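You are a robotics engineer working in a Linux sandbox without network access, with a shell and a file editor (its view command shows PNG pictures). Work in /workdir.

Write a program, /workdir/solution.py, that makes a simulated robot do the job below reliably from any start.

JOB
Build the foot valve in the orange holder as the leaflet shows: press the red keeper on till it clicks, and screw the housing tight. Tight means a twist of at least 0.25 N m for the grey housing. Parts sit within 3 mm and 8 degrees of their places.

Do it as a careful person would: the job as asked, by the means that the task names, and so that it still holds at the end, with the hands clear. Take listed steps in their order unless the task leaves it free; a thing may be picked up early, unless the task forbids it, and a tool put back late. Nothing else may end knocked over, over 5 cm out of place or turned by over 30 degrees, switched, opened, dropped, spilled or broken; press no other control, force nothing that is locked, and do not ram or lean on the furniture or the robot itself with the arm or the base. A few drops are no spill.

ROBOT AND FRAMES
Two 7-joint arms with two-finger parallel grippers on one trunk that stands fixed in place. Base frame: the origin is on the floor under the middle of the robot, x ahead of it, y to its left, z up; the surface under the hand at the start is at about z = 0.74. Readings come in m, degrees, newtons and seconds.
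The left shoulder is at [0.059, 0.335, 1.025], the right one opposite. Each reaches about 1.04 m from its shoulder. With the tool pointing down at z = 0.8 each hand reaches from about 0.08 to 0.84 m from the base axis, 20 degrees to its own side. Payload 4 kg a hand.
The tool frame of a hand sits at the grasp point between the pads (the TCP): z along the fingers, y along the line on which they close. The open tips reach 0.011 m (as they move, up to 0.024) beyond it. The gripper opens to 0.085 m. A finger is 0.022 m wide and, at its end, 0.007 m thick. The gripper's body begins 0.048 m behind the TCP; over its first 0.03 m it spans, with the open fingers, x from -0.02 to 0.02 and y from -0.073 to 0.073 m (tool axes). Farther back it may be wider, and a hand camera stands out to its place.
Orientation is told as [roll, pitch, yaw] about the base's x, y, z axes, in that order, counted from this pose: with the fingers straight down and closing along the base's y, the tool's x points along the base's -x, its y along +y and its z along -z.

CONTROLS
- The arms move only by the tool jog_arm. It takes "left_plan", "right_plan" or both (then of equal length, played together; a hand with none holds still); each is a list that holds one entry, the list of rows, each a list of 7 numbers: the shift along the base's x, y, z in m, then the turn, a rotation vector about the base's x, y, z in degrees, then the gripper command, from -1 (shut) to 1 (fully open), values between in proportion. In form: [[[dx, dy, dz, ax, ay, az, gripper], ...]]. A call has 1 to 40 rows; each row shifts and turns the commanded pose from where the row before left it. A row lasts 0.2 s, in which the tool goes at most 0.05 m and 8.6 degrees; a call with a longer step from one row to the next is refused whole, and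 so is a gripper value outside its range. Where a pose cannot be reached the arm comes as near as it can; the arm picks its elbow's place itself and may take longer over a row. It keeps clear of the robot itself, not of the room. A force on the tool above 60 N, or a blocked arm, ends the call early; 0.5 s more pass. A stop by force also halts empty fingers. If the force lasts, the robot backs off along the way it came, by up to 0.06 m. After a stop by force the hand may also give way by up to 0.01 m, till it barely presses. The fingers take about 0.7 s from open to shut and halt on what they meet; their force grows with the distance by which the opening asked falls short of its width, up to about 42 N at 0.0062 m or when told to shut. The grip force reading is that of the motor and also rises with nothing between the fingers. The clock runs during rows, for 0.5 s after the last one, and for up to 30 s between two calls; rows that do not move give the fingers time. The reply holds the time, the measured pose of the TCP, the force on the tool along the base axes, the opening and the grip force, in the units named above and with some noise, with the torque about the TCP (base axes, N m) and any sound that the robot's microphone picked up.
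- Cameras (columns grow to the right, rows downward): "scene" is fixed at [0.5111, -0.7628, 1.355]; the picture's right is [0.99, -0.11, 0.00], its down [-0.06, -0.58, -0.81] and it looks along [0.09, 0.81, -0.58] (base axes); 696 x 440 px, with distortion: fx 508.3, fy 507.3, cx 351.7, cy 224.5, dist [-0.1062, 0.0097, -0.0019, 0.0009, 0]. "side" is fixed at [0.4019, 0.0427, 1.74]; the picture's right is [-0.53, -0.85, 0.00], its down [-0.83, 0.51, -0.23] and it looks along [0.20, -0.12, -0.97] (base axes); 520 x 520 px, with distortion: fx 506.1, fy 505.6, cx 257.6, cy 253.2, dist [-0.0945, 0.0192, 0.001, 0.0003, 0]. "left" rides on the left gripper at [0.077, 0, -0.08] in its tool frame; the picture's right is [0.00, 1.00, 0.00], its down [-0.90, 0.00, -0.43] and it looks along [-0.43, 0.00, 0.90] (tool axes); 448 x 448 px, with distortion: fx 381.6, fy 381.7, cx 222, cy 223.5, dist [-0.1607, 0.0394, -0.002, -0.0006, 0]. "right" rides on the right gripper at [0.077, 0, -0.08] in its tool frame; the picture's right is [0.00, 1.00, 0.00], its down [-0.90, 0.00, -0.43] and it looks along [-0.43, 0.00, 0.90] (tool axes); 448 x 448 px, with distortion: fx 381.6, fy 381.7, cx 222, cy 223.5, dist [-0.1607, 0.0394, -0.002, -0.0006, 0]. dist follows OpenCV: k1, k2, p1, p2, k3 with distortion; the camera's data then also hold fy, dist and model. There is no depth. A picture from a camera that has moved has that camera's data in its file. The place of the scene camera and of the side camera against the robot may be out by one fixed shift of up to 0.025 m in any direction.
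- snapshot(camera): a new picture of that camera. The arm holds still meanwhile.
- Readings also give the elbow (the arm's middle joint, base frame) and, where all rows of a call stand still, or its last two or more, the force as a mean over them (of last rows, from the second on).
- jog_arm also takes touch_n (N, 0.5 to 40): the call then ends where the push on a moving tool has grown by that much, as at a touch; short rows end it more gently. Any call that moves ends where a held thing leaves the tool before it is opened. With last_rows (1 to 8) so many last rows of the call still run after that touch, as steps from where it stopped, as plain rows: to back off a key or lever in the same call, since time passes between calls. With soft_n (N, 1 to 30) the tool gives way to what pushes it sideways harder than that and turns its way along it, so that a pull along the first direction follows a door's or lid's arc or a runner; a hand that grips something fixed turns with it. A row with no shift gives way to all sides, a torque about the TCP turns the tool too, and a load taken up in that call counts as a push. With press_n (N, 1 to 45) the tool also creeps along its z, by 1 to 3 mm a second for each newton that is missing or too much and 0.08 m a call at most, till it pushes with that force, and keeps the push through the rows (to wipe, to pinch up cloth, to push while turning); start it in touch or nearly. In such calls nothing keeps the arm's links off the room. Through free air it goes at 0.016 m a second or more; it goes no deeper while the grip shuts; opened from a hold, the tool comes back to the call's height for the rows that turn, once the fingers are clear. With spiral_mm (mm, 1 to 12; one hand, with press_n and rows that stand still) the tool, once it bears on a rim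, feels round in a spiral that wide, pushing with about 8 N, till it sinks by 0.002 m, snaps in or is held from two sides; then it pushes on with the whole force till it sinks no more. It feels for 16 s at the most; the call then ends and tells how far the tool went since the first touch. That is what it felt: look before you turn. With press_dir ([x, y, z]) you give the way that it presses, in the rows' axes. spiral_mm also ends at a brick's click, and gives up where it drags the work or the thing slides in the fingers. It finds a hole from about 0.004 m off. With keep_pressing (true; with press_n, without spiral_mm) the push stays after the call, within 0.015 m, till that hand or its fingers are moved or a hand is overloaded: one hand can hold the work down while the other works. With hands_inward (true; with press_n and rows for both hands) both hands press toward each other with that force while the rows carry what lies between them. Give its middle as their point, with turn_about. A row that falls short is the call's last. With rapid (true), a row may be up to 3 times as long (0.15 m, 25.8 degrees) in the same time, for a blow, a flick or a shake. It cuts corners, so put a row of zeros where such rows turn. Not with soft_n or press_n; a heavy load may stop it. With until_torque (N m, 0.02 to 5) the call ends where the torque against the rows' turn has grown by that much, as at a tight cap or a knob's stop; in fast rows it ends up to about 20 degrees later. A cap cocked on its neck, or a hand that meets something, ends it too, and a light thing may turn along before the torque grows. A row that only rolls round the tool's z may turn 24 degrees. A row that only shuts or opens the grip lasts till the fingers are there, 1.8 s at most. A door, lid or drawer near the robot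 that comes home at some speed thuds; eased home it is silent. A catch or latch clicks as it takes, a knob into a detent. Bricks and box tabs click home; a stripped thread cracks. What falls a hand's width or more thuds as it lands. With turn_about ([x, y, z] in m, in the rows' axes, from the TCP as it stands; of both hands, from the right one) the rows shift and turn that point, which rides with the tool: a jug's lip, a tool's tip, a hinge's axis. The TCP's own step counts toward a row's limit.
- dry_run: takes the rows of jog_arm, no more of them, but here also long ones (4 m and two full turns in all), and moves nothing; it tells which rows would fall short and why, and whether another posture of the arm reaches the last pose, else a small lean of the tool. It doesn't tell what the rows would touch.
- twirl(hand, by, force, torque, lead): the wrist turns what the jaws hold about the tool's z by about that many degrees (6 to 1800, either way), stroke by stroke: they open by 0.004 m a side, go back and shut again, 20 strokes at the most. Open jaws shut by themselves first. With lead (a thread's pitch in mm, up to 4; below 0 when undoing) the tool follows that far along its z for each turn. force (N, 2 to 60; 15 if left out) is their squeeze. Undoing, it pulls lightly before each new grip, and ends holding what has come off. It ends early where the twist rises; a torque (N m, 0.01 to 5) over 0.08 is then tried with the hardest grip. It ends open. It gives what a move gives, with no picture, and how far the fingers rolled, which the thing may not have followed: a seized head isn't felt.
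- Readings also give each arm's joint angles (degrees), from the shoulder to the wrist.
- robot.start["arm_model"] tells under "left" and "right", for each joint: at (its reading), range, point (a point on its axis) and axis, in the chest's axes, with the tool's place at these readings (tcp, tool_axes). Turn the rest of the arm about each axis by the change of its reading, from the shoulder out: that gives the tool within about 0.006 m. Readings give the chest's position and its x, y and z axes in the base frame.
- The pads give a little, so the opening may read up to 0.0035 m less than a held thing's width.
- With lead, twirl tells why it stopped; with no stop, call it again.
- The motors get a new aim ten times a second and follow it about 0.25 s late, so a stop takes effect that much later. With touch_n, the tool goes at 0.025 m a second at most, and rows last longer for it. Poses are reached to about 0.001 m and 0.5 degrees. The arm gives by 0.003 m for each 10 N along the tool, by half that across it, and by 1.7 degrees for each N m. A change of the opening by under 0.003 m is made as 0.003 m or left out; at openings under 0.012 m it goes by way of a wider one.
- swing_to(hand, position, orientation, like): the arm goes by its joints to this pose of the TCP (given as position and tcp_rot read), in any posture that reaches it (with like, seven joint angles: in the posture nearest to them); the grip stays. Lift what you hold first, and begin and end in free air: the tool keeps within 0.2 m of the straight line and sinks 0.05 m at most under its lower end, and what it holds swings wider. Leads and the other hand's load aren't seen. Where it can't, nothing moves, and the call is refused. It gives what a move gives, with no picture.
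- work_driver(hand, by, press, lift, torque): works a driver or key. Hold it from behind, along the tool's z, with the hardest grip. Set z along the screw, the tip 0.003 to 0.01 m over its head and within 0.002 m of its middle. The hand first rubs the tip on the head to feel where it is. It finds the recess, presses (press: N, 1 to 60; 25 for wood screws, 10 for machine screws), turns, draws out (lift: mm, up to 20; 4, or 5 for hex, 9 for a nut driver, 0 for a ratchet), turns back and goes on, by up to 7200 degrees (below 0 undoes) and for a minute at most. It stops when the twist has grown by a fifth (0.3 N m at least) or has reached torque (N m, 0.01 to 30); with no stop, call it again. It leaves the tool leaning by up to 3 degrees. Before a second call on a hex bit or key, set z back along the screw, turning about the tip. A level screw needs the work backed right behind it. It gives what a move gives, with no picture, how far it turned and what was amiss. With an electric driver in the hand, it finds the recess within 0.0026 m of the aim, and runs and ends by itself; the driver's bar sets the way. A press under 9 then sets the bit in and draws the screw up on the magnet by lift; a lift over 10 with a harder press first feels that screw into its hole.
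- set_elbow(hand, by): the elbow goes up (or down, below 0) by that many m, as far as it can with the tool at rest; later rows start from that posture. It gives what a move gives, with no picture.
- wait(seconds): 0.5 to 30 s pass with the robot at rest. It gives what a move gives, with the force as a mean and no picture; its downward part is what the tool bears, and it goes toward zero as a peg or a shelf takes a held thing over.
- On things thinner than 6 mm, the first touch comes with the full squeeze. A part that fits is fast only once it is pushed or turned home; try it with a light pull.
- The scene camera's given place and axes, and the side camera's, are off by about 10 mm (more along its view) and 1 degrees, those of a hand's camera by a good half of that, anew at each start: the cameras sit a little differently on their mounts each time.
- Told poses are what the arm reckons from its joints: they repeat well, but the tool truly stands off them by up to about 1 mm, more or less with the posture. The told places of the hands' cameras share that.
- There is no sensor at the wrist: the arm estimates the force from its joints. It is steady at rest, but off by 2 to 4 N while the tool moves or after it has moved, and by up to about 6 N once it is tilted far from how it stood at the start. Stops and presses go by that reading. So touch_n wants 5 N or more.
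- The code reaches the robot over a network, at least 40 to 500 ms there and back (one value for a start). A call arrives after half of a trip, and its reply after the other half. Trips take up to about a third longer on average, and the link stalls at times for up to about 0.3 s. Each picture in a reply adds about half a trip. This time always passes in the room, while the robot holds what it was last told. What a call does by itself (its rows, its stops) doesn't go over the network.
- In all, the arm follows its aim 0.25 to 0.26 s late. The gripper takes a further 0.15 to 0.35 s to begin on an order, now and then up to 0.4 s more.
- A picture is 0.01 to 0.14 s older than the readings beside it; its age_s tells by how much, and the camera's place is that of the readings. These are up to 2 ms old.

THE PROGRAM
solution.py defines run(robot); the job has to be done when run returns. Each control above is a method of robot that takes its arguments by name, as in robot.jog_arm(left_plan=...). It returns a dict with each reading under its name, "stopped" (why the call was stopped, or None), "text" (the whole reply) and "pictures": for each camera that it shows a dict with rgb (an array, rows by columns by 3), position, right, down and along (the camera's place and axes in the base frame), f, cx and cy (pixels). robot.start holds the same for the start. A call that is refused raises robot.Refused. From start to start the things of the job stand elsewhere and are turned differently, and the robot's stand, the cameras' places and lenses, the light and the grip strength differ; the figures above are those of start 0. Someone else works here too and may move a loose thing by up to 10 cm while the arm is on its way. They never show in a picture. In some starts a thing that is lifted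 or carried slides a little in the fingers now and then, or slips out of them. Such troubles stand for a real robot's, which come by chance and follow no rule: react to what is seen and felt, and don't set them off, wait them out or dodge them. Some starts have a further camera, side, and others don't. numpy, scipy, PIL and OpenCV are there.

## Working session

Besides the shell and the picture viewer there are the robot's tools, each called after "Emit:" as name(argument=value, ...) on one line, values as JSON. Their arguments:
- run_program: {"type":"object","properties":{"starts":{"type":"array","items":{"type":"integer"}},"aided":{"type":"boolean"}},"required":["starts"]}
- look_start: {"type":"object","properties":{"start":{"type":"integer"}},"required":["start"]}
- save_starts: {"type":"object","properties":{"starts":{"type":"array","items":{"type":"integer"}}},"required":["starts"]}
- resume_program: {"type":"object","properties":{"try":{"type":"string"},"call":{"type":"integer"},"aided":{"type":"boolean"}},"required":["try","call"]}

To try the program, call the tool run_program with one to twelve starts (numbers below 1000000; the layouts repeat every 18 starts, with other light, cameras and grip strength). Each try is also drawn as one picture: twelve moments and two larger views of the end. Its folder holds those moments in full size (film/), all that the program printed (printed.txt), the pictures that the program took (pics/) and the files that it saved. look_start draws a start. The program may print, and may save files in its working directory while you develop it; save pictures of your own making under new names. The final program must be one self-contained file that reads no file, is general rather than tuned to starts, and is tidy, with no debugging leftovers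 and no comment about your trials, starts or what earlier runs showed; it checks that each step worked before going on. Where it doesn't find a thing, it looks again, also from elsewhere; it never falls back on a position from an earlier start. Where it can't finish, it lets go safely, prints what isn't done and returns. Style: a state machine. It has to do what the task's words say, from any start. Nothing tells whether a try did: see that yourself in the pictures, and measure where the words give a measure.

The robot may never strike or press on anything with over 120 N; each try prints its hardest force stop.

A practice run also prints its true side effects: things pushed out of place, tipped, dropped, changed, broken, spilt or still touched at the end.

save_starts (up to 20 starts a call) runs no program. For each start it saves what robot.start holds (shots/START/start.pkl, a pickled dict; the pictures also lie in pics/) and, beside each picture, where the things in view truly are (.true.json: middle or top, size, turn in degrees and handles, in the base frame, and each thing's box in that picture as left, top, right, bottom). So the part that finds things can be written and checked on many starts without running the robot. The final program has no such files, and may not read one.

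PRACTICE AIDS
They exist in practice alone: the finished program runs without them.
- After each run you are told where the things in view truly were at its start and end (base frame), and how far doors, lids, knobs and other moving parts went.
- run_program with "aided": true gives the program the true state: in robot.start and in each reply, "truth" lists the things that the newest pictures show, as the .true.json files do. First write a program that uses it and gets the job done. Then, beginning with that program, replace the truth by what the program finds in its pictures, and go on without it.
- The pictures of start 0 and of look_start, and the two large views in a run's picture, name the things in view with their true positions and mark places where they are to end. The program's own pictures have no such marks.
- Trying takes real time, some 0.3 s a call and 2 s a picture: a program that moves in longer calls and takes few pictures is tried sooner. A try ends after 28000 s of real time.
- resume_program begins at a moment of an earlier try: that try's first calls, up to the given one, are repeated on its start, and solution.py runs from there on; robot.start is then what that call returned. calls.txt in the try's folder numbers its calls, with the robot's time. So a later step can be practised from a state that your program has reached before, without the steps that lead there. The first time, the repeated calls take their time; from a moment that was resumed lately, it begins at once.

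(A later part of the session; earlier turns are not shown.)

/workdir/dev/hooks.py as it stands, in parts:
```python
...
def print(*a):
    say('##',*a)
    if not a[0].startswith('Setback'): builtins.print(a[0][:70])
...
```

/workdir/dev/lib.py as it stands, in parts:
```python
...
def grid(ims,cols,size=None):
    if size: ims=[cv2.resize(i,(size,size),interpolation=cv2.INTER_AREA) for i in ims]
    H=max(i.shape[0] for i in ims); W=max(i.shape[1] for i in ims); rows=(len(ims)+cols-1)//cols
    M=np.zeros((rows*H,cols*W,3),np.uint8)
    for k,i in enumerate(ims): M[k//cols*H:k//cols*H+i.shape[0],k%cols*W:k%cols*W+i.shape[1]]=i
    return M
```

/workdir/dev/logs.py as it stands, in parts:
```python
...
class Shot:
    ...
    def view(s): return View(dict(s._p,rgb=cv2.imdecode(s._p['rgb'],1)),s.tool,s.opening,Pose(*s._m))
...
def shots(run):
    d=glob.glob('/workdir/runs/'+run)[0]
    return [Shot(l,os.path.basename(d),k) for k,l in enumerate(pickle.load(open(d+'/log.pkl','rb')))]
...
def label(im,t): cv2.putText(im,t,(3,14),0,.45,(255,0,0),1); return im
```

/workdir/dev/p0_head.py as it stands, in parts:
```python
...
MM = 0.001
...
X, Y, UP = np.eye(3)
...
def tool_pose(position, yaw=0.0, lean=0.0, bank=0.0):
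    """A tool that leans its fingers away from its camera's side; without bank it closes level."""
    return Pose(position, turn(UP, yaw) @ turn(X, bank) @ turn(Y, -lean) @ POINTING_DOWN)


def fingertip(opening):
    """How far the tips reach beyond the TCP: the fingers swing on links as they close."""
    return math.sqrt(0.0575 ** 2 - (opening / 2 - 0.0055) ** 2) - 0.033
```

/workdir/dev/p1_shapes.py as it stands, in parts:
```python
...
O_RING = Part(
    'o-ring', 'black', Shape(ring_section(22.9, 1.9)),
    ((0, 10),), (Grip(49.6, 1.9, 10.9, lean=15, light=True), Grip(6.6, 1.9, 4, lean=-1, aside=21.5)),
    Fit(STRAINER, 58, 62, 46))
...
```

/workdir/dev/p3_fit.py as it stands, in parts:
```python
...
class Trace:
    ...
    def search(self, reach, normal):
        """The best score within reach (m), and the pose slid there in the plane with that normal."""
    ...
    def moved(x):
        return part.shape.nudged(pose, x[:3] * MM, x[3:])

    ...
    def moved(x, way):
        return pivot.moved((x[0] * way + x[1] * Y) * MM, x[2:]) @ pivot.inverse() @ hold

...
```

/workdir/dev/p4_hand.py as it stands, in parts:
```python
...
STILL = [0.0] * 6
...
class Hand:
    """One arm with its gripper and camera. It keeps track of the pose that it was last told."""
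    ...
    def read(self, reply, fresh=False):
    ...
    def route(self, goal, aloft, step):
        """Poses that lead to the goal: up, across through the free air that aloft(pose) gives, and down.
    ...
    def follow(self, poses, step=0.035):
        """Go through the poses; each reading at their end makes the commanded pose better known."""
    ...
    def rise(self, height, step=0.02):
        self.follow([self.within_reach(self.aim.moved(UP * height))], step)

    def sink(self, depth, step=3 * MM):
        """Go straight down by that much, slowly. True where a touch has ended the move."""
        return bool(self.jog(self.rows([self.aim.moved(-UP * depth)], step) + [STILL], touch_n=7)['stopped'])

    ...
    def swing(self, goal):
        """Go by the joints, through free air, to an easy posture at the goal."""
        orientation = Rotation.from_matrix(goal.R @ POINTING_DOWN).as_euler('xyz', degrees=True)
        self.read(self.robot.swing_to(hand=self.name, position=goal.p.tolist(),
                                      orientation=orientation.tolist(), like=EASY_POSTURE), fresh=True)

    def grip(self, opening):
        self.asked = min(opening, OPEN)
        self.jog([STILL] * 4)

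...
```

Emit:
run_program(starts=[235,236,237,238,239,240,241,242], aided=true)

```text
start 235: the program ran to its end; ended at 959 s after 545 calls; force stops 0; side effects: none; picture: runs/034_start235/film.png
truly, at the start (base frame, m): blue strainer middle [0.39, -0.079, 0.769], turned 180.0 degrees; stemmed seat middle [0.686, -0.154, 0.764], turned -43.0 degrees; rubber disc middle [0.549, 0.13, 0.761], turned -76.0 degrees; brass flange middle [0.608, -0.124, 0.764], turned -106.0 degrees; steel spring middle [0.457, -0.271, 0.747], turned 78.0 degrees; black o-ring middle [0.532, 0.203, 0.761], turned -76.0 degrees; red keeper middle [0.578, -0.23, 0.764], turned -106.0 degrees; grey housing middle [0.41, -0.375, 0.766], turned -41.0 degrees; short bobbin strip middle [0.541, 0.166, 0.751], turned -76.0 degrees; foot valve leaflet middle [0.83, -0.041, 0.873], turned -92.0 degrees; long bobbin strip middle [0.593, -0.177, 0.751], turned -106.0 degrees
truly, at the end (base frame, m): blue strainer middle [0.518, -0.05, 0.779], turned 151.0 degrees; stemmed seat middle [0.518, -0.05, 0.826], turned -27.0 degrees; rubber disc middle [0.519, -0.051, 0.816], turned -71.0 degrees; brass flange middle [0.518, -0.05, 0.824], turned -101.0 degrees; steel spring middle [0.518, -0.05, 0.836], turned 94.0 degrees; black o-ring middle [0.518, -0.05, 0.798], turned -93.0 degrees; red keeper middle [0.518, -0.05, 0.85], turned -90.0 degrees; grey housing middle [0.518, -0.05, 0.842], turned 83.0 degrees; short bobbin strip middle [0.541, 0.166, 0.751], turned -76.0 degrees
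The foot valve is built: the keeper has clicked and the housing is tig

start 236: the program ran to its end; ended at 904 s after 433 calls; force stops 0; side effects: none; picture: runs/034_start236/film.png
truly, at the start (base frame, m): blue strainer middle [0.667, 0.15, 0.769], turned 146.0 degrees; stemmed seat middle [0.346, -0.003, 0.764], turned -121.0 degrees; rubber disc middle [0.493, 0.186, 0.761], turned -108.0 degrees; brass flange middle [0.635, -0.049, 0.764], turned -64.0 degrees; steel spring middle [0.545, -0.06, 0.747], turned -175.0 degrees; black o-ring middle [0.517, 0.258, 0.761], turned -108.0 degrees; red keeper middle [0.683, -0.148, 0.764], turned -64.0 degrees; grey housing middle [0.492, -0.211, 0.766], turned 118.0 degrees; short bobbin strip middle [0.505, 0.222, 0.751], turned -108.0 degrees; long bobbin strip middle [0.659, -0.099, 0.751], turned -64.0 degrees
truly, at the end (base frame, m): blue strainer middle [0.518, 0.051, 0.779], turned 149.0 degrees; stemmed seat middle [0.518, 0.05, 0.826], turned -91.0 degrees; rubber disc middle [0.518, 0.05, 0.816], turned -105.0 degrees; brass flange middle [0.518, 0.05, 0.824], turned -61.0 degrees; steel spring middle [0.518, 0.049, 0.836], turned 180.0 degrees; black o-ring middle [0.518, 0.051, 0.798], turned -113.0 degrees; red keeper middle [0.518, 0.05, 0.85], turned -61.0 degrees; grey housing middle [0.518, 0.051, 0.842], turned -74.0 degrees; short bobbin strip middle [0.505, 0.221, 0.751], turned -108.0 degrees
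The foot valve is built: the keeper has clicked and the housing is tig

start 237: the program ran to its end; ended at 874 s after 484 calls; force stops 0; side effects: none; picture: runs/034_start237/film.png
truly, at the start (base frame, m): blue strainer middle [0.586, 0.196, 0.769], turned -28.0 degrees; stemmed seat middle [0.503, -0.214, 0.764], turned 127.0 degrees; rubber disc middle [0.694, 0.212, 0.761], turned -93.0 degrees; brass flange middle [0.65, -0.085, 0.764], turned -127.0 degrees; steel spring middle [0.615, -0.278, 0.747], turned 53.0 degrees; black o-ring middle [0.698, 0.287, 0.761], turned -93.0 degrees; red keeper middle [0.584, -0.173, 0.764], turned -127.0 degrees; grey housing middle [0.442, -0.075, 0.766], turned -173.0 degrees; long bobbin strip middle [0.617, -0.129, 0.751], turned -127.0 degrees; short bobbin strip middle [0.696, 0.25, 0.751], turned -93.0 degrees
truly, at the end (base frame, m): blue strainer middle [0.568, 0.05, 0.779], turned -28.0 degrees; rubber disc middle [0.569, 0.051, 0.816], turned -91.0 degrees; brass flange middle [0.569, 0.051, 0.824], turned -121.0 degrees; steel spring middle [0.569, 0.051, 0.836], turned 60.0 degrees; black o-ring middle [0.568, 0.051, 0.798], turned -92.0 degrees; red keeper middle [0.569, 0.05, 0.85], turned -133.0 degrees; grey housing middle [0.568, 0.05, 0.842], turned 55.0 degrees
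The foot valve is built: the keeper has clicked and the housing is tig

start 238: the program ran to its end; ended at 1007 s after 480 calls; force stops 0; side effects: none; picture: runs/034_start238/film.png
truly, at the start (base frame, m): blue strainer middle [0.732, -0.026, 0.769], turned -24.0 degrees; stemmed seat middle [0.573, -0.444, 0.764], turned -112.0 degrees; rubber disc middle [0.646, 0.075, 0.761], turned -80.0 degrees; brass flange middle [0.673, -0.202, 0.764], turned -96.0 degrees; steel spring middle [0.568, 0.091, 0.747], turned 66.0 degrees; black o-ring middle [0.633, 0.149, 0.761], turned -80.0 degrees; red keeper middle [0.662, -0.312, 0.764], turned -96.0 degrees; grey housing middle [0.398, -0.164, 0.766], turned 64.0 degrees; short bobbin strip middle [0.64, 0.112, 0.751], turned -80.0 degrees; long bobbin strip middle [0.667, -0.257, 0.751], turned -96.0 degrees; foot valve leaflet middle [0.932, 0.059, 0.873], turned -106.0 degrees
truly, at the end (base frame, m): blue strainer middle [0.618, -0.049, 0.779], turned -30.0 degrees; stemmed seat middle [0.618, -0.05, 0.826], turned -120.0 degrees; rubber disc middle [0.619, -0.05, 0.816], turned 35.0 degrees; brass flange middle [0.619, -0.05, 0.824], turned -96.0 degrees; steel spring middle [0.618, -0.051, 0.836], turned 60.0 degrees; black o-ring middle [0.618, -0.049, 0.798], turned -84.0 degrees; red keeper middle [0.618, -0.05, 0.85], turned -99.0 degrees; grey housing middle [0.618, -0.049, 0.842], turned -159.0 degrees
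The foot valve is built: the keeper has clicked and the housing is tig

start 239: the program ran to its end; ended at 974 s after 485 calls; force stops 0; side effects: none; picture: runs/034_start239/film.png
truly, at the start (base frame, m): blue strainer middle [0.684, 0.029, 0.769], turned 108.0 degrees; stemmed seat middle [0.57, -0.15, 0.764], turned -118.0 degrees; rubber disc middle [0.633, 0.168, 0.761], turned -126.0 degrees; brass flange middle [0.646, -0.055, 0.764], turned -71.0 degrees; steel spring middle [0.697, -0.125, 0.755], turned 106.0 degrees; black o-ring middle [0.678, 0.228, 0.761], turned -126.0 degrees; red keeper middle [0.682, -0.159, 0.764], turned -71.0 degrees; grey housing middle [0.43, -0.033, 0.766], turned -151.0 degrees; short bobbin strip middle [0.656, 0.198, 0.751], turned -126.0 degrees; long bobbin strip middle [0.664, -0.107, 0.751], turned -71.0 degrees; foot valve leaflet middle [0.907, 0.097, 0.873], turned -88.0 degrees
truly, at the end (base frame, m): blue strainer middle [0.568, 0.05, 0.779], turned 88.0 degrees; stemmed seat middle [0.568, 0.05, 0.826], turned -142.0 degrees; rubber disc middle [0.568, 0.05, 0.816], turned -132.0 degrees; brass flange middle [0.568, 0.05, 0.824], turned -78.0 degrees; steel spring middle [0.567, 0.05, 0.836], turned 105.0 degrees; black o-ring middle [0.568, 0.05, 0.798], turned -137.0 degrees; red keeper middle [0.568, 0.05, 0.85], turned -77.0 degrees; grey housing middle [0.568, 0.05, 0.842], turned 50.0 degrees
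The foot valve is built: the keeper has clicked and the housing is tig

start 240: the program ran to its end; ended at 1025 s after 688 calls; force stops 0; side effects: fv seat on the floor; picture: runs/034_start240/film.png
truly, at the start (base frame, m): blue strainer middle [0.58, -0.014, 0.769], turned 107.0 degrees; stemmed seat middle [0.683, -0.26, 0.764], turned 1.0 degrees; rubber disc middle [0.721, 0.243, 0.761], turned -103.0 degrees; brass flange middle [0.708, -0.059, 0.764], turned -103.0 degrees; steel spring middle [0.837, 0.119, 0.747], turned 81.0 degrees; black o-ring middle [0.738, 0.316, 0.761], turned -103.0 degrees; red keeper middle [0.684, -0.166, 0.764], turned -103.0 degrees; grey housing middle [0.849, -0.009, 0.766], turned -89.0 degrees; short bobbin strip middle [0.73, 0.279, 0.751], turned -103.0 degrees; long bobbin strip middle [0.696, -0.113, 0.751], turned -103.0 degrees
truly, at the end (base frame, m): blue strainer middle [0.668, 0.05, 0.779], turned 151.0 degrees; stemmed seat middle [0.383, -0.055, 0.024], turned -15.0 degrees; rubber disc middle [0.721, 0.243, 0.761], turned -103.0 degrees; brass flange middle [0.708, -0.059, 0.764], turned -103.0 degrees; steel spring middle [0.837, 0.119, 0.747], turned 81.0 degrees; black o-ring middle [0.738, 0.316, 0.761], turned -103.0 degrees; red keeper middle [0.684, -0.166, 0.764], turned -103.0 degrees; grey housing middle [0.849, -0.009, 0.766], turned -89.0 degrees
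Not done: seat, disc, flange, spring, keeper, o-ring, housing

start 241: the program ran to its end; ended at 1043 s after 561 calls; force stops 0; side effects: none; picture: runs/034_start241/film.png
truly, at the start (base frame, m): blue strainer middle [0.595, 0.093, 0.769], turned 93.0 degrees; stemmed seat middle [0.635, -0.422, 0.764], turned 99.0 degrees; rubber disc middle [0.579, 0.186, 0.761], turned -113.0 degrees; brass flange middle [0.595, -0.139, 0.764], turned -68.0 degrees; steel spring middle [0.539, -0.324, 0.747], turned -146.0 degrees; black o-ring middle [0.608, 0.255, 0.761], turned -113.0 degrees; red keeper middle [0.636, -0.241, 0.764], turned -68.0 degrees; grey housing middle [0.479, -0.171, 0.766], turned -71.0 degrees; short bobbin strip middle [0.594, 0.22, 0.751], turned -113.0 degrees; long bobbin strip middle [0.615, -0.19, 0.751], turned -68.0 degrees
truly, at the end (base frame, m): blue strainer middle [0.518, 0.0, 0.779], turned 28.0 degrees; stemmed seat middle [0.518, 0.0, 0.826], turned -55.0 degrees; rubber disc middle [0.519, 0.0, 0.816], turned -116.0 degrees; brass flange middle [0.519, 0.001, 0.824], turned -70.0 degrees; steel spring middle [0.518, 0.0, 0.836], turned -148.0 degrees; black o-ring middle [0.519, 0.0, 0.798], turned -117.0 degrees; red keeper middle [0.518, 0.0, 0.85], turned -70.0 degrees; grey housing middle [0.518, 0.0, 0.842], turned 172.0 degrees; short bobbin strip middle [0.594, 0.22, 0.751], turned -113.0 degrees
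The foot valve is built: the keeper has clicked and the housing is tig

start 242: the program ran to its end; ended at 1585 s after 946 calls; force stops 0; side effects: none; picture: runs/034_start242/film.png
truly, at the start (base frame, m): blue strainer middle [0.576, 0.031, 0.769], turned 48.0 degrees; stemmed seat middle [0.578, 0.368, 0.764], turned 45.0 degrees; rubber disc middle [0.676, 0.31, 0.761], turned -101.0 degrees; brass flange middle [0.703, 0.048, 0.764], turned -93.0 degrees; steel spring middle [0.652, -0.051, 0.746], turned 88.0 degrees; black o-ring middle [0.69, 0.384, 0.761], turned -101.0 degrees; red keeper middle [0.698, -0.062, 0.764], turned -93.0 degrees; grey housing middle [0.457, 0.083, 0.766], turned 152.0 degrees; short bobbin strip middle [0.683, 0.347, 0.751], turned -101.0 degrees; long bobbin strip middle [0.7, -0.007, 0.751], turned -93.0 degrees
truly, at the end (base frame, m): blue strainer middle [0.618, 0.151, 0.779], turned 31.0 degrees; rubber disc middle [0.618, 0.15, 0.816], turned -100.0 degrees; brass flange middle [0.618, 0.15, 0.824], turned -92.0 degrees; steel spring middle [0.616, 0.15, 0.836], turned 74.0 degrees; black o-ring middle [0.618, 0.15, 0.798], turned 143.0 degrees; red keeper middle [0.617, 0.151, 0.85], turned -90.0 degrees; grey housing middle [0.618, 0.151, 0.842], turned -70.0 degrees; short bobbin strip middle [0.692, 0.347, 0.751], turned -101.0 degrees
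The foot valve is built: the keeper has clicked and the housing is tig
```

```bash
cd /workdir; python dev/sum.py '034*'; grep -H 'FORCED' runs/034*/trace.txt | cut -c6-120; sed -n '/disc\/LOCATE/,$p' runs/034_start242/trace.txt | grep -v 'find #1[0-9]* \(hous\|keep\)' | grep 'o-ring/' | awk '{print $1}' | cut -d/ -f2 | tr '\n' ' '
```

```text
034_start235 t 953 | stra: SV CAL TS L P (r40.6 0/0 φ0) I <slipped from fingers> L [e1 t82/82] [e0 t82/82] P (r39.8 12/0 φ70) I SD L P (l40.6 0/0 φ0) I v | disc: L P (l32 0/0 φ0) I I v | hous: L [e0 t90/90] P (r52.2 35/0 φ55) I SD L P (r38 0/0 φ0) FD I <is not between fingers> L none none <is not where seemed to be> L SV TS L P (r38 0/0 φ0) I SC FD v P (r38 0/0 φ0) SC v
034_start236 t 895 | seat: L P (l6 0/0 φ0) I FD L none P (l6 0/0 φ0) I v | hous: L [e0 t90/90] P (r52.2 35/0 φ55) I SD L P (l38 0/0 φ0) FD I SC FD v P (l38 0/0 φ0) SC v
034_start237 t 868 | seat: L P (r6 0/0 φ0) I FD L none none <is not where seemed to be> L SV TS L P (r6 0/0 φ0) I v | hous: L [e0 t90/90] P (l52.2 35/0 φ55) I SD L P (l38 0/0 φ0) FD I SC FD v P (l38 -1/0 φ0) SC v
034_start238 t 999 | stra: SV CAL TS L P (r40.6 -10/0 φ10) I I v | seat: L P (r6 0/0 φ0) I FD L none none <is not where seemed to be> L SV TS L P (r6 0/0 φ0) I v | hous: L [e1 t90/90] P (l52.2 35/0 φ55) I SD L P (r38 0/0 φ0) FD I SC v
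034_start239 t 966 | seat: L P (r6 0/0 φ0) I FD L none none <is not where seemed to be> L SV TS L P (r6 0/0 φ0) I v | hous: L [e1 t90/90] P (l52.2 35/0 φ55) I SD L P (l38 0/0 φ0) FD I SC v
034_start240 t 990 | stra: SV CAL TS L P (l40.6 0/0 φ0) I FD L none none <is not where seemed to be> L SV TS L P (l40.6 0/0 φ0) I I v | seat: L P (r6 -10/0 φ10) I FD L none none <is not where seemed to be> L SV TS <is not found> L SV TS <is not found> L SV TS <is not found> L SV TS <is not found> L SV TS <is not found> L SV TS <is not found> L SV TS <is not found> F !!## Not done: seat, disc, flange, spring, keeper, o-ring, hou
034_start241 t 1035 | stra: SV CAL TS L P (l40.6 0/0 φ0) I I FD L none none <is not where seemed to be> L SV TS L P (l40.6 5/0 φ5) I v | seat: L P (r6 0/0 φ0) <is not where was> L none P (r6 0/0 φ0) I FD L P (r6 0/0 φ0) I v | hous: L [e1 t90/90] P (r52.2 35/0 φ55) I SD L P (l38 0/0 φ0) FD I SC FD v P (l38 0/0 φ0) SC v
034_start242 t 1578 | seat: L P (l6 0/0 φ0) I FD L none none <is not where seemed to be> L SV TS L P (l6 0/0 φ0) I v | spri: L [e1 t90/90] P (r12 0/0 φ90) I v | o-ri: L P (l49.6 0/0 φ0) <is not between fingers> L P (l49.6 0/0 φ0) <is not between fingers> L P (l49.6 0/0 φ0) I <is not between fingers> L none [e1 t15/167] [e0 t17/167] P (l49.6 11/0 φ5) <is not between fingers> L [e1 t16/166] P (l49.6 10/0 φ5) <is not between fingers> L [e1 t16/166] P (l49.6 11/0 φ5) <is not between fingers> L [e0 t18/166] P (l49.6 12/0 φ5) <is not between fingers> L [e0 t18/166] P (l49.6 12/0 φ | hous: L [e0 t90/90] P (r52.2 35/0 φ55) I SD L P (l38 0/0 φ0) FD I SC v
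034_start235/trace.txt:    FORCED shallow 0.010220671541338128 0.2826158656807618
034_start235/trace.txt:    FORCED lost grip
034_start236/trace.txt:    FORCED stray [308.7 -86.6 799.7]
034_start236/trace.txt:    FORCED shallow 0.014897750637690683 0.06882886126443011
034_start236/trace.txt:    FORCED lost grip
034_start237/trace.txt:    FORCED stray [ 532.5 -579.3  799.9]
034_start237/trace.txt:    FORCED shallow 0.0084029698104623 0.4456112493328682
034_start237/trace.txt:    FORCED lost grip
034_start238/trace.txt:    FORCED stray [ 403.2 -578.3  800.1]
034_start238/trace.txt:    FORCED shallow 0.008800582212240697 0.8228946553644395
034_start239/trace.txt:    FORCED stray [ 616.1 -514.7  800. ]
034_start239/trace.txt:    FORCED shallow 0.009761704627930112 0.6757324605440249
034_start240/trace.txt:    FORCED stray [408.4 547.1 816.8]
034_start240/trace.txt:    FORCED stray [312.2 -44.3 800.2]
034_start241/trace.txt:    FORCED stray [303.3 476.4 816.5]
034_start241/trace.txt:    FORCED stray [315.2  96.2 799.8]
034_start241/trace.txt:    FORCED shallow 0.011666047660437221 0.07233422110386345
034_start241/trace.txt:    FORCED lost grip
034_start242/trace.txt:    FORCED stray [521.  563.9 799.8]
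034_start242/trace.txt:    FORCED shallow 0.015746532899303244 0.6868728762601756
LOCATE PICK LOSE RECOVER LOCATE PICK LOSE RECOVER LOCATE PICK INSERT LOSE RECOVER LOCATE PICK LOSE RECOVER LOCATE PICK LOSE RECOVER LOCATE PICK LOSE RECOVER LOCATE PICK LOSE RECOVER LOCATE PICK RECOVER LOCATE PICK RECOVER LOCATE PICK RECOVER LOCATE PICK LOSE RECOVER LOCATE PICK RECOVER LOCATE PICK RECOVER LOCATE PICK INSERT SET_DOWN LOCATE PICK LOSE RECOVER LOCATE PICK INSERT INSPECT NEXT_PART 
```

```bash
cd /workdir; sed -n '/o-ring\/LOCATE/,/o-ring\/NEXT/p' runs/034_start242/trace.txt | grep -v 'RECOVER\|LOSE' | cut -c1-170 | head -150
```

```text
o-ring/LOCATE call 361 t 555 cpu 127
    find #87 o-ring ('1.36', [690.0, 384.0, 761.0], 0) err [-0.1 -0.1 -0.1] tilt 0/0
o-ring/PICK call 367 t 560 cpu 128
    plan left w 49.6  open 68 [120.   0.  -0.] phi 0
    sink False went 17.2 of 16.7 side [-0.3 -0.5]  F [-1.3 -0.7  0.4]
    closed 49.6 force 0.4 calls 9
    in-hand #89 0.08 [-0.6 -0.8 -0.5] [ 0.1 -0.  -0. ] err [ 0.5  0.4 30.2] tilt 0/0
## Setback with the o-ring: it is not between the fingers
o-ring/LOCATE call 390 t 595 cpu 129
    find #91 o-ring ('1.36', [689.0, 384.0, 761.0], 0) err [ 0.1  0.  -0.1] tilt 0/0
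o-ring/PICK call 396 t 598 cpu 133
    plan left w 49.6  open 68 [120.   0.  -0.] phi 0
    sink False went 16.8 of 16.7 side [-0. -0.]  F [-1.9 -0.7  1.1]
    closed 49.6 force 0.9 calls 9
    in-hand #93 0.08 [-0.6 -0.7 -0.5] [ 0.1  0.  -0. ] err [ 0.8  0.2 30.1] tilt 0/0
## Setback with the o-ring: it is not between the fingers
o-ring/LOCATE call 419 t 636 cpu 135
    find #95 o-ring ('1.36', [689.0, 384.0, 761.0], 0) err [-0.   0.1 -0.1] tilt 0/0
o-ring/PICK call 425 t 640 cpu 139
    plan left w 49.6  open 68 [120.  -0.  -0.] phi 0
    sink False went 16.9 of 16.7 side [-0.  -0.4]  F [-0.6 -2.5  0.8]
    closed 49.6 force 0.8 calls 9
    in-hand #97 1.34 [0.  0.  5.4] [ 0.2 -1.4  0.1] err [-0.1  0.7 -0.5] tilt 1/0
o-ring/INSERT call 443 t 670 cpu 140
    in-hand #98 0.10 [-0.1 -0.  -0.1] [ 0.  -0.4 -0. ] err [ 24.1 -60.4 133.9] tilt 1/167
## Setback with the o-ring: it is not between the fingers
o-ring/LOCATE call 449 t 682 cpu 140
    find #100 o-ring None true [586. 224. 747.] 167
    find #102 o-ring ('1.37', [586.0, 224.0, 748.0], 15) err [0.  0.3 1.1] tilt 15/167
    find #104 o-ring ('1.36', [586.0, 224.0, 747.0], 17) err [-0.2  0.2  0.4] tilt 17/167
o-ring/PICK call 467 t 703 cpu 152
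    plan left w 49.6  open 68 [265.7  11.6   0. ] phi 5
    sink False went 20.5 of 20.1 side [-0.6  0.4]  F [ 0.3 -2.4  0.4]
    closed 46.7 force 0.8 calls 13
    in-hand #106 0.11 [-0.4 -0.6 -0.3] [ 0.1 -0.4  0.2] err [  0.6   4.9 124.8] tilt 17/166
## Setback with the o-ring: it is not between the fingers
o-ring/LOCATE call 494 t 748 cpu 153
    find #108 o-ring ('1.39', [584.0, 220.0, 749.0], 16) err [0.1 1.1 0.5] tilt 16/166
o-ring/PICK call 500 t 752 cpu 155
    plan left w 49.6  open 68 [279.7  10.8   0. ] phi 5
    sink False went 19.7 of 19.9 side [0.2 0.1]  F [-0.7 -0.7  0.2]
    closed 47.3 force 0.9 calls 3
    in-hand #110 0.16 [-0.4 -0.5 -0.3] [ 0.1 -0.4  0.2] err [ -1.4   2.  126.9] tilt 16/166
## Setback with the o-ring: it is not between the fingers
o-ring/LOCATE call 517 t 778 cpu 156
    find #112 o-ring ('1.39', [585.0, 219.0, 749.0], 16) err [-0.4  1.1  0.8] tilt 16/166
o-ring/PICK call 523 t 781 cpu 159
    plan left w 49.6  open 68 [280.9  11.2   0. ] phi 5
    sink False went 20.1 of 20.2 side [-0.2 -0.3]  F [-0.2 -1.1  0. ]
    closed 46.1 force 0.5 calls 7
    in-hand #114 0.19 [ 0.4 -0.4  0.3] [0.1 0.4 0.2] err [ -1.8   2.  125.7] tilt 16/166
## Setback with the o-ring: it is not between the fingers
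o-ring/LOCATE call 544 t 814 cpu 160
    find #116 o-ring ('1.38', [586.0, 218.0, 748.0], 18) err [-0.2  0.2 -0.2] tilt 18/166
o-ring/PICK call 550 t 818 cpu 163
    plan left w 49.6  open 68 [280.9  12.9   0. ] phi 5
    sink False went 21.3 of 21.0 side [-0.5 -0. ]  F [ 0.4 -2.5  0.7]
    closed 46.4 force 0.5 calls 3
    in-hand #118 0.19 [-0.4 -0.5 -0.3] [0.1 0.3 0.1] err [  1.    1.9 126. ] tilt 18/166
## Setback with the o-ring: it is not between the fingers
o-ring/LOCATE call 567 t 845 cpu 164
    find #120 o-ring ('1.38', [584.0, 217.0, 748.0], 18) err [-0.2  0.5  0.1] tilt 18/166
o-ring/PICK call 573 t 848 cpu 167
    plan left w 49.6  open 68 [284.7  12.5   0. ] phi 5
    sink False went 21.0 of 20.7 side [ 0.5 -0.7]  F [ 1.  -0.3 -0.4]
    closed 68.0 force 0.0 calls 30
## Setback with the o-ring: the fingers get no hold on it
o-ring/LOCATE call 611 t 913 cpu 168
    find #123 o-ring ('1.38', [584.0, 215.0, 749.0], 17) err [-0.2  0.7  0.6] tilt 17/165
o-ring/PICK call 617 t 917 cpu 170
    plan left w 49.6  open 68 [286.7  12.3   0. ] phi 5
    sink False went 20.4 of 20.6 side [ 0.6 -0.2]  F [-0.3 -2.5 -0.4]
    stop: stopped in row 4 (left hand): the held thing left the tool; the commanded pose is now the measured one @ [583.6 217.8 764.2]
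    closed 45.2 force 0.4 calls 1
## Setback with the o-ring: it slipped from the fingers
o-ring/LOCATE call 626 t 935 cpu 173
    find #126 o-ring ('1.38', [583.0, 216.0, 748.0], 17) err [0.1 0.7 0.3] tilt 17/166
o-ring/PICK call 632 t 939 cpu 177
    plan left w 49.6  open 68 [107.9 -22.3   0. ] phi 5
    sink False went 21.4 of 20.8 side [ 1.4 -0.7]  F [ 0.1 -2.1 -0.6]
    closed 68.0 force 0.1 calls 30
## Setback with the o-ring: the fingers get no hold on it
o-ring/LOCATE call 670 t 1009 cpu 179
    find #129 o-ring ('1.40', [585.0, 214.0, 748.0], 14) err [ 0.6 -0.3  0.1] tilt 14/165
o-ring/PICK call 676 t 1013 cpu 184
    plan left w 49.6  open 68 [288.7  13.7   0. ] phi 0
    sink False went 18.7 of 18.7 side [0.8 0.4]  F [ 0.6 -0.5 -0.4]
    closed 47.3 force 0.8 calls 27
    in-hand #131 0.18 [ 0.1 -0.9  0.1] [ 0.1  0.1 -0. ] err [ -2.1   1.2 124. ] tilt 14/165
## Setback with the o-ring: it is not between the fingers
o-ring/LOCATE call 717 t 1087 cpu 188
    find #133 o-ring ('1.36', [585.0, 214.0, 748.0], 19) err [-0.6  0.3  0.1] tilt 19/165
o-ring/PICK call 723 t 1091 cpu 192
    plan left w 49.6  open 68 [287.2  13.8   0. ] phi 5
    sink False went 21.8 of 21.7 side [1.  0.2]  F [ 0.7 -0.3  0.7]
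    closed 68.0 force 0.1 calls 30
## Setback with the o-ring: the fingers get no hold on it
o-ring/LOCATE call 761 t 1159 cpu 195
    find #136 o-ring ('1.37', [587.0, 211.0, 749.0], 18) err [-0.8  0.5  0.5] tilt 18/164
o-ring/PICK call 767 t 1163 cpu 198
    plan left w 49.6  open 68 [107.1 -33.5   0. ] phi 15
## Setback with the o-ring: it is not where it was
o-ring/LOCATE call 773 t 1182 cpu 202
    find #139 o-ring ('1.33', [597.0, 285.0, 742.0], 0) err [ 0.2 -0.8 -0.1] tilt 0/180
    find #141 o-ring ('1.43', [597.0, 285.0, 742.0], 0) err [ 0.3 -0.5 -0.1] tilt 0/180
o-ring/PICK call 785 t 1192 cpu 208
    plan left w 6.6  open 25 [90.  0. -0.] phi 0
    sink False went 11.9 of 11.6 side [-0.4  0.1]  F [-0.6 -4.  -0.3]
    closed 6.0 force 41.0 calls 1
    in-hand #143 1.41 [ 0.2 -0.3  0.2] [ 0.5  0.4 -0. ] err [-0.2  0.2  0.3] tilt 1/180
o-ring/INSERT call 795 t 1210 cpu 209
o-ring/SET_DOWN call 795 t 1210 cpu 209
    in-hand #144 1.40 [-0.  -0.1 -0. ] [ 0.3 -0.3 -0. ] err [-0.1 -0.1 -0.3] tilt 1/180
    sink False went 8.3 of 10.0 side [ 0.1 -0.3] bottom 11.2 F [-0.1 -1.7  3.1]
o-ring/LOCATE call 803 t 1222 cpu 209
    find #146 o-ring ('1.36', [698.0, 384.0, 761.0], 0) err [-0.   0.1 -0.1] tilt 0/180
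o-ring/PICK call 809 t 1225 cpu 211
    plan left w 49.6  open 68 [90.  0. -0.] phi 0
    sink False went 16.5 of 16.6 side [0.5 0.1]  F [ 0.5 -0.8  0.5]
    closed 49.6 force 0.4 calls 9
    in-hand #148 0.07 [-0.4 -0.7 -0.4] [ 0.1 -0.  -0. ] err [-0.2  0.4 30.6] tilt 0/180
## Setback with the o-ring: it is not between the fingers
o-ring/LOCATE call 832 t 1262 cpu 213
    find #150 o-ring ('1.34', [698.0, 384.0, 761.0], 0) err [-0.6 -0.4 -0.1] tilt 0/180
o-ring/PICK call 838 t 1266 cpu 217
    plan left w 49.6  open 68 [90.  0. -0.] phi 0
    sink False went 16.7 of 16.7 side [ 0.4 -0.4]  F [-0.1 -1.  -0.3]
    closed 49.6 force 0.7 calls 9
    in-hand #152 1.35 [-0.  0. -0.] [-0.1 -0.9 -0.1] err [-0.3  0.1  0. ] tilt 1/180
o-ring/INSERT call 856 t 1296 cpu 219
    in-hand #153 1.35 [0. 0. 0.] [-0.  -0.  -0.1] err [-0.6  0.1 -0.2] tilt 0/179
    refine #153 strainer 1.36 moved [-0.2  0.1 -0. ] at [ 0.4 -0.2 -0. ] tilt 0.0 err [ 0.3  0.4 -0.2] tilt 0/0
    sink False went 17.3 of 16.2 side [0.1 0.8] bottom 52.9 F [-1.1 -0.3  0.8]
    sink False went 10.1 of 11.0 side [0.1 0.9] bottom 43.9 F [-1.7 -0.9  3. ]
o-ring/INSPECT call 865 t 1319 cpu 219
    refine #155 o-ring 1.18 moved [-0.1  0.4  0.4] at [ 0.5  0.2 46.4] tilt 2.2 err [ 0.4 -0.3  0.3] tilt 2/180
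o-ring/NEXT_PART call 871 t 1322 cpu 220
```

```bash
cd /workdir; cat > /tmp/a.py <<'E'
exec(open('/workdir/dev/logs.py').read())
S=shots('034_start242'); L=[s for s in S if s.part is O_RING and s.state in('PICK','INSERT','SET_DOWN')][:20]
ims=[label(cv2.resize(np.ascontiguousarray(s.view.rgb[130:420,80:370,::-1]),(270,270)),'%d %s'%(s.k,s.state)) for s in L]
cv2.imwrite('pics/a1.png',grid(ims,5))
E
python /tmp/a.py; grep -h -A3 'o-ring/PICK' runs/03[0-4]*/trace.txt | grep closed | awk '{print $2,$4,$6}' | sort | uniq -c | sort -k1nr | head -30
```

```text
      2 49.6 0.4 5
      2 49.6 0.4 9
      2 49.6 0.9 9
      2 68.0 0.1 30
      1 46.1 0.5 7
      1 46.4 0.5 3
      1 46.7 0.8 13
      1 47.3 0.8 27
      1 47.3 0.9 3
      1 48.3 0.4 3
      1 48.3 0.6 15
      1 48.4 0.3 15
      1 48.4 0.4 15
      1 48.4 0.4 3
      1 48.4 0.4 7
      1 48.4 0.8 3
      1 48.5 0.3 5
      1 48.5 0.5 3
      1 48.5 0.5 5
      1 48.5 0.9 3
      1 48.7 0.4 7
      1 48.8 0.4 9
      1 48.8 0.6 3
      1 48.8 0.7 3
      1 49.1 0.4 13
      1 49.1 0.6 11
      1 49.1 0.8 3
      1 49.1 0.8 5
      1 49.2 0.3 21
      1 49.2 0.3 5
```

View /workdir/pics/a1.png

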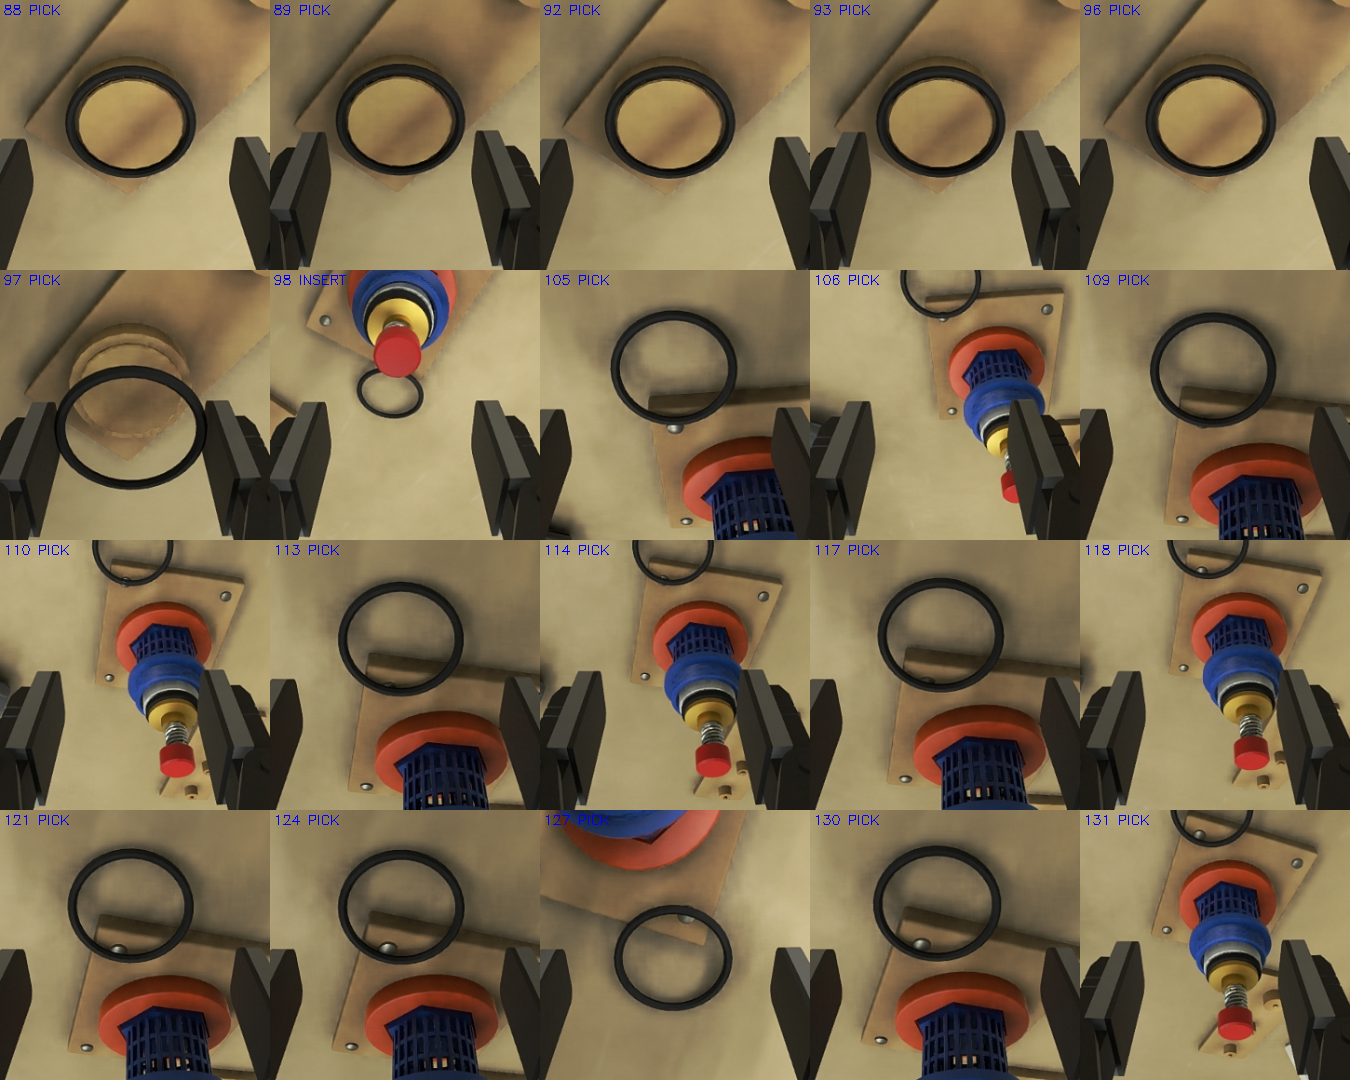

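```bash
cd /workdir; sed -n '366,392p' runs/034_start242/calls.txt | cut -c1-260; ls runs/034_start242; ls dev/e*.py; head -40 dev/e9.py; grep -l 'ring' dev/e*.py dev/old1/* 2>/dev/null
```

```text
366 559.5 s jog_arm
367 559.6 s snapshot
368 563.2 s jog_arm
369 563.2 s dry_run
370 565.6 s jog_arm
371 565.7 s snapshot
372 567.0 s jog_arm
373 569.0 s jog_arm
374 570.8 s jog_arm
375 572.7 s jog_arm
376 574.3 s jog_arm
377 575.9 s jog_arm
378 577.5 s jog_arm
379 579.2 s jog_arm
380 581.0 s jog_arm
381 582.8 s jog_arm
382 584.6 s jog_arm
383 586.0 s jog_arm
384 587.2 s jog_arm
385 587.2 s snapshot
386 588.3 s jog_arm
387 589.3 s jog_arm
388 591.1 s jog_arm
389 592.5 s jog_arm
390 594.6 s jog_arm
391 594.8 s dry_run
392 596.4 s jog_arm
calls.txt
film
film.png
log.pkl
pics
printed.txt
solution.py
trace.txt
dev/e1.py
dev/e2.py
dev/e3.py
dev/e4.py
dev/e5.py
dev/e6.py
dev/e7.py
dev/e8.py
dev/e9.py
dev/exp_arm.py
def show(R,tag): print(tag,{k:v for k,v in R.r.items() if not k.startswith(('left','chest')) and k not in('pictures','truth','text')})
def run(robot):
    L,R=hands(robot)
    for k in range(3):
        r=robot.twirl(hand='right',by=1080,force=25,torque=.4,lead=2.0); R.read(r); print(r['text'][r['text'].find('chest axes'):]); show(R,'tw'); truth(R,'housing','ring')
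dev/e1.py
dev/e2.py
dev/e3.py
dev/e4.py
dev/e5.py
dev/e6.py
dev/e7.py
dev/e8.py
dev/e9.py
dev/old1/p1_shapes.py
dev/old1/p6_job.py
```

```bash
cd /workdir; cp solution.py dev/solution_dev_034.py; cat > solution.py <<'E'
import numpy as np
def run(robot):
    hand='left' if robot.start['left_position'][2]<0.85 else 'right'
    def jog(rows,w): return robot.jog_arm(**{hand+'_plan':[[list(r)+[0,0,0,2*w/85-1] for r in rows]]})
    S=[[0,0,0]]
    def rd(r): return '%.2f/%.2f'%(r[hand+'_grip_width']*1e3,r[hand+'_finger_force'])
    for w in (46.1,50.2,49.8,49.6,49.4,49.2,49.0,48.7,48.4,48,47.5,47,46):
        o=jog(S*4,54)
        a=jog(S*4,w); b=jog(S,w)
        c=jog([[0,0,.005]]*4+S,w)
        r=robot.snapshot(camera=hand); t=[t for t in r['truth'] if 'ring' in t['name'] and 'spring' not in t['name']][0]
        print(w,'open',rd(o),'shut',rd(a),rd(b),'up',rd(c),'z',t['centre'][2],t['size'],(c['stopped'] or '')[:60])
        dz=robot.start[hand+'_position'][2]-c[hand+'_position'][2]
        jog([[0,0,dz/4]]*4+S,w)
E
```

```text
(no output)
```

Emit:
resume_program(try="034_start242", call=373, aided=true)

```text
start 242: the program ran to its end; ended at 669 s after 78 calls; force stops 0; side effects: fv rests a is still touched; fv ring is still touched; picture: runs/035_start242/film.png
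truly, at the start (base frame, m): blue strainer middle [0.576, 0.031, 0.769], turned 48.0 degrees; stemmed seat middle [0.578, 0.368, 0.764], turned 45.0 degrees; rubber disc middle [0.676, 0.31, 0.761], turned -101.0 degrees; brass flange middle [0.703, 0.048, 0.764], turned -93.0 degrees; steel spring middle [0.652, -0.051, 0.746], turned 88.0 degrees; black o-ring middle [0.69, 0.384, 0.761], turned -101.0 degrees; red keeper middle [0.698, -0.062, 0.764], turned -93.0 degrees; grey housing middle [0.457, 0.083, 0.766], turned 152.0 degrees; short bobbin strip middle [0.683, 0.347, 0.751], turned -101.0 degrees; long bobbin strip middle [0.7, -0.007, 0.751], turned -93.0 degrees
truly, at the end (base frame, m): blue strainer middle [0.618, 0.15, 0.779], turned 30.0 degrees; stemmed seat middle [0.619, 0.151, 0.826], turned 30.0 degrees; rubber disc middle [0.619, 0.151, 0.816], turned -101.0 degrees; brass flange middle [0.619, 0.151, 0.824], turned -92.0 degrees; steel spring middle [0.62, 0.151, 0.836], turned 76.0 degrees; black o-ring middle [0.673, 0.376, 0.783], turned -61.0 degrees; red keeper middle [0.619, 0.151, 0.85], turned -91.0 degrees; grey housing middle [0.457, 0.083, 0.766], turned 152.0 degrees; short bobbin strip middle [0.685, 0.35, 0.751], turned -98.0 degrees; foot valve leaflet middle [0.916, 0.121, 0.873], turned -106.0 degrees; long bobbin strip middle [0.7, -0.007, 0.751], turned -93.0 degrees; clipboard middle [0.928, 0.68, 0.749], turned -84.0 degrees
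46.1 open 54.40/0.10 shut 49.60/16.50 49.60/16.20 up 45.60/0.10 z 0.762 [0.048, 0.048, 0.004] stopped in row 5 (left hand): the held thing left the tool; 
50.2 open 53.60/0.10 shut 50.80/0.00 50.80/0.00 up 50.80/0.10 z 0.761 [0.048, 0.048, 0.004] 
49.8 open 53.60/0.00 shut 49.60/0.10 49.60/0.00 up 49.60/0.10 z 0.761 [0.048, 0.048, 0.004] 
49.6 open 53.60/0.00 shut 49.60/0.10 49.60/0.00 up 49.60/0.10 z 0.761 [0.048, 0.048, 0.004] 
49.4 open 53.60/0.10 shut 49.60/0.00 49.60/0.10 up 49.60/0.00 z 0.761 [0.048, 0.048, 0.004] 
49.2 open 53.60/0.10 shut 49.60/0.10 49.60/0.00 up 49.60/0.00 z 0.761 [0.048, 0.048, 0.004] 
49.0 open 53.60/0.10 shut 49.10/0.90 49.10/0.30 up 48.80/0.60 z 0.775 [0.048, 0.048, 0.004] 
48.7 open 53.60/0.00 shut 48.80/0.10 48.80/0.10 up 48.80/0.10 z 0.761 [0.048, 0.048, 0.004] 
48.4 open 53.60/0.00 shut 48.80/0.00 48.80/0.10 up 48.80/0.00 z 0.761 [0.048, 0.048, 0.004] 
48 open 53.60/0.00 shut 48.50/1.90 48.50/1.40 up 47.60/0.00 z 0.761 [0.048, 0.048, 0.004] 
47.5 open 54.10/0.00 shut 47.90/0.40 47.90/0.10 up 47.90/0.60 z 0.78 [0.048, 0.048, 0.004] 
47 open 54.10/0.10 shut 47.90/3.20 47.90/3.50 up 47.30/0.70 z 0.772 [0.048, 0.048, 0.004] 
46 open 54.10/0.00 shut 46.10/0.20 46.10/0.00 up 46.10/0.00 z 0.761 [0.048, 0.048, 0.004]
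```

```bash
cd /workdir; cat > /tmp/a.py <<'E'
import glob,re
rows=[]
for f in sorted(glob.glob('runs/02[6-9]*/trace.txt')+glob.glob('runs/03[0-4]*/trace.txt')):
    t=open(f).read()
    for m in re.finditer(r'o-ring/PICK.*?(?=o-ring/(?:LOCATE|NEXT_PART|FINISH|INSPECT))',t,re.S):
        b=m[0]; c=re.search(r'closed ([\d.]+) force ([\d.]+) calls (\d+)',b)
        if not c or 'w 49.6' not in b: continue
        res='FD' if 'FORCED' in b else 'LIFT' if 'Setback' in b.split('o-ring/INSERT')[0] else 'CARRY' if 'Setback' in b else 'miss' if b.count('/INSERT')>1 else 'ok'
        sl=[float(x.split()[2]) for x in re.findall(r'in-hand #\d+ [\d.]+ \[(.*?)\]',b)]
        tilt=re.search(r'plan \S+ w \S+ +open \d+ \[(.*?)\]',b)[1].split()[1]
        rows.append((f.split('/')[1],float(c[1]),float(c[2]),int(c[3]),res,sl,tilt))
from collections import Counter
print(Counter(r[4] for r in rows))
for r in rows:
    if r[4] not in('ok','FD') and '034_start242' not in r[0] or (r[5] and max(map(abs,r[5]))>1.5): print(r)
ok=[r for r in rows if r[4]=='ok']; print(sorted(Counter(r[1] for r in ok).items())); print(sorted(Counter(r[3] for r in ok).items()))
E
python /tmp/a.py; grep -n -i 'ring' dev/e[4-8].py | cut -c1-220 | head -20
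```

```text
Counter({'ok': 50, 'LIFT': 14, 'FD': 4, 'CARRY': 1})
('029_start10', 49.7, 0.8, 7, 'LIFT', [-0.1], '-41.9')
('029_start12', 49.6, 0.8, 3, 'FD', [1.8], '0.')
('029_start12', 50.0, 0.9, 3, 'LIFT', [-0.1], '-2.9')
('029_start12', 48.8, 0.8, 3, 'ok', [4.3, -0.2], '-0.8')
('031_start209', 48.4, 0.4, 3, 'ok', [2.8, 0.0], '0.')
('034_start242', 49.6, 0.8, 9, 'CARRY', [5.4, -0.1], '-0.')
[(48.3, 3), (48.4, 7), (48.5, 5), (48.7, 1), (48.8, 6), (49.1, 4), (49.2, 4), (49.3, 3), (49.5, 1), (49.6, 9), (49.7, 7)]
[(3, 13), (5, 9), (7, 6), (9, 6), (11, 2), (13, 4), (15, 5), (17, 1), (21, 1), (23, 1), (25, 1), (27, 1)]
dev/e4.py:10:            L.move(L.aim.moved(UP*.0025),step=.001); L.state('up'); truth(L,'o-ring','short'); L.look(f'{z} {yaw} up{k}')
dev/e5.py:4:    a=next((t for t in r['truth'] if 'o-ring' in t['name']),None)
dev/e5.py:8:    t=next(t for t in robot.start['truth'] if 'o-ring' in t['name']); P=np.array(t['centre'])
dev/e6.py:4:    a=next((t for t in r['truth'] if 'o-ring' in t['name']),None)
dev/e6.py:10:    t=next(t for t in robot.start['truth'] if 'o-ring' in t['name']); P=np.array(t['centre'])
dev/e7.py:13:    L.move(L.aim.moved(UP*.012),step=.004); held=inhand(L.look('ring up'),O_RING,'black',held,G)
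dev/e7.py:15:    held=inhand(L.look('ring hover'),O_RING,'black',held,G); truth(L,'o-ring'); print((L.tool@held).p*1e3)
dev/e7.py:16:    L.settle(tool_pose([*S.p[:2],.826])); L.look('ring low'); truth(L,'o-ring')
dev/e7.py:18:        L.move(L.aim.moved(-UP*.003),step=.002,touch_n=6); L.state('down'); truth(L,'o-ring')
dev/e7.py:20:    L.look('ring down'); L.grip(.058); truth(L,'o-ring'); L.move(L.aim.moved(UP*.06)); L.look('ring left'); truth(L,'o-ring'); park(L)
dev/e8.py:24:        r=robot.twirl(hand='right',by=720,force=25,torque=.4,lead=2.0); R.read(r); print(r['text'][:600]); R.state('twirled'); truth(R,'housing','ring')
```

```bash
cd /workdir; cat dev/p[0-4]*.py > solution.py; cat >> solution.py <<'E'
def run(robot):
    import random
    out=open('ring.txt','w')
    h=Hand(robot,'left'); h.swing(h.home)
    def ring(r=None):
        r=r or robot.snapshot(camera='left')
        t=[t for t in r['truth'] if 'o-ring' in t['name']]
        return t[0] if t else None
    t=ring(robot.start) or ring(robot.snapshot(camera='scene')); rng=random.Random(1)
    def go(p): h.follow(h.route(p,lambda q:q,0.03),0.03)
    h.grip(.0676); go(tool_pose([*t['centre'][:2],.93],180))
    for k,d in enumerate([-.8,-.4,0,.4,.8,1.2,-.2,.2,.6,1.0]*3):
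        t=ring()
        if not t or t['centre'][2]>.7625 or t['centre'][2]<.759 or t['tilt']%180>3 and t['tilt']%180<177:
            print(k,'ring astray',t and (t['centre'],t['tilt']),file=out,flush=True)
            if not t or t['centre'][2]<.759: break
        tool=tool_pose([*t['centre'][:2],.759+.0019-.0109+fingertip(.0496)],180)
        go(tool.moved(.016*UP)); h.sink(.016)
        h.grip(.0461); t0,f0=h.opening,h.squeeze
        h.grip(t0+4*MM); h.grip(t0+d*MM); o1,f1=h.opening,h.squeeze
        h.jog([STILL]); f2=h.squeeze
        try: h.rise(.015,5*MM)
        except Setback: pass
        t=ring(); up=h.tool.p[2]-tool.p[2]
        print('pinch %.1f %.1f d %.1f open %+.1f f %.1f %.1f after %+.1f %.1f slid %.0f tilt %s'%(t0*1e3,f0,d,(o1-t0)*1e3,f1,f2,(h.opening-t0)*1e3,h.squeeze,(up-t['centre'][2]+.761)*1e3,t['tilt']),file=out,flush=True)
        try: h.follow([tool.moved(.001*UP)],5*MM)
        except Setback: pass
        try: h.grip(.0676)
        except Setback: h.grip(.0676)
        h.rise(.02)
E
```

```text
(no output)
```

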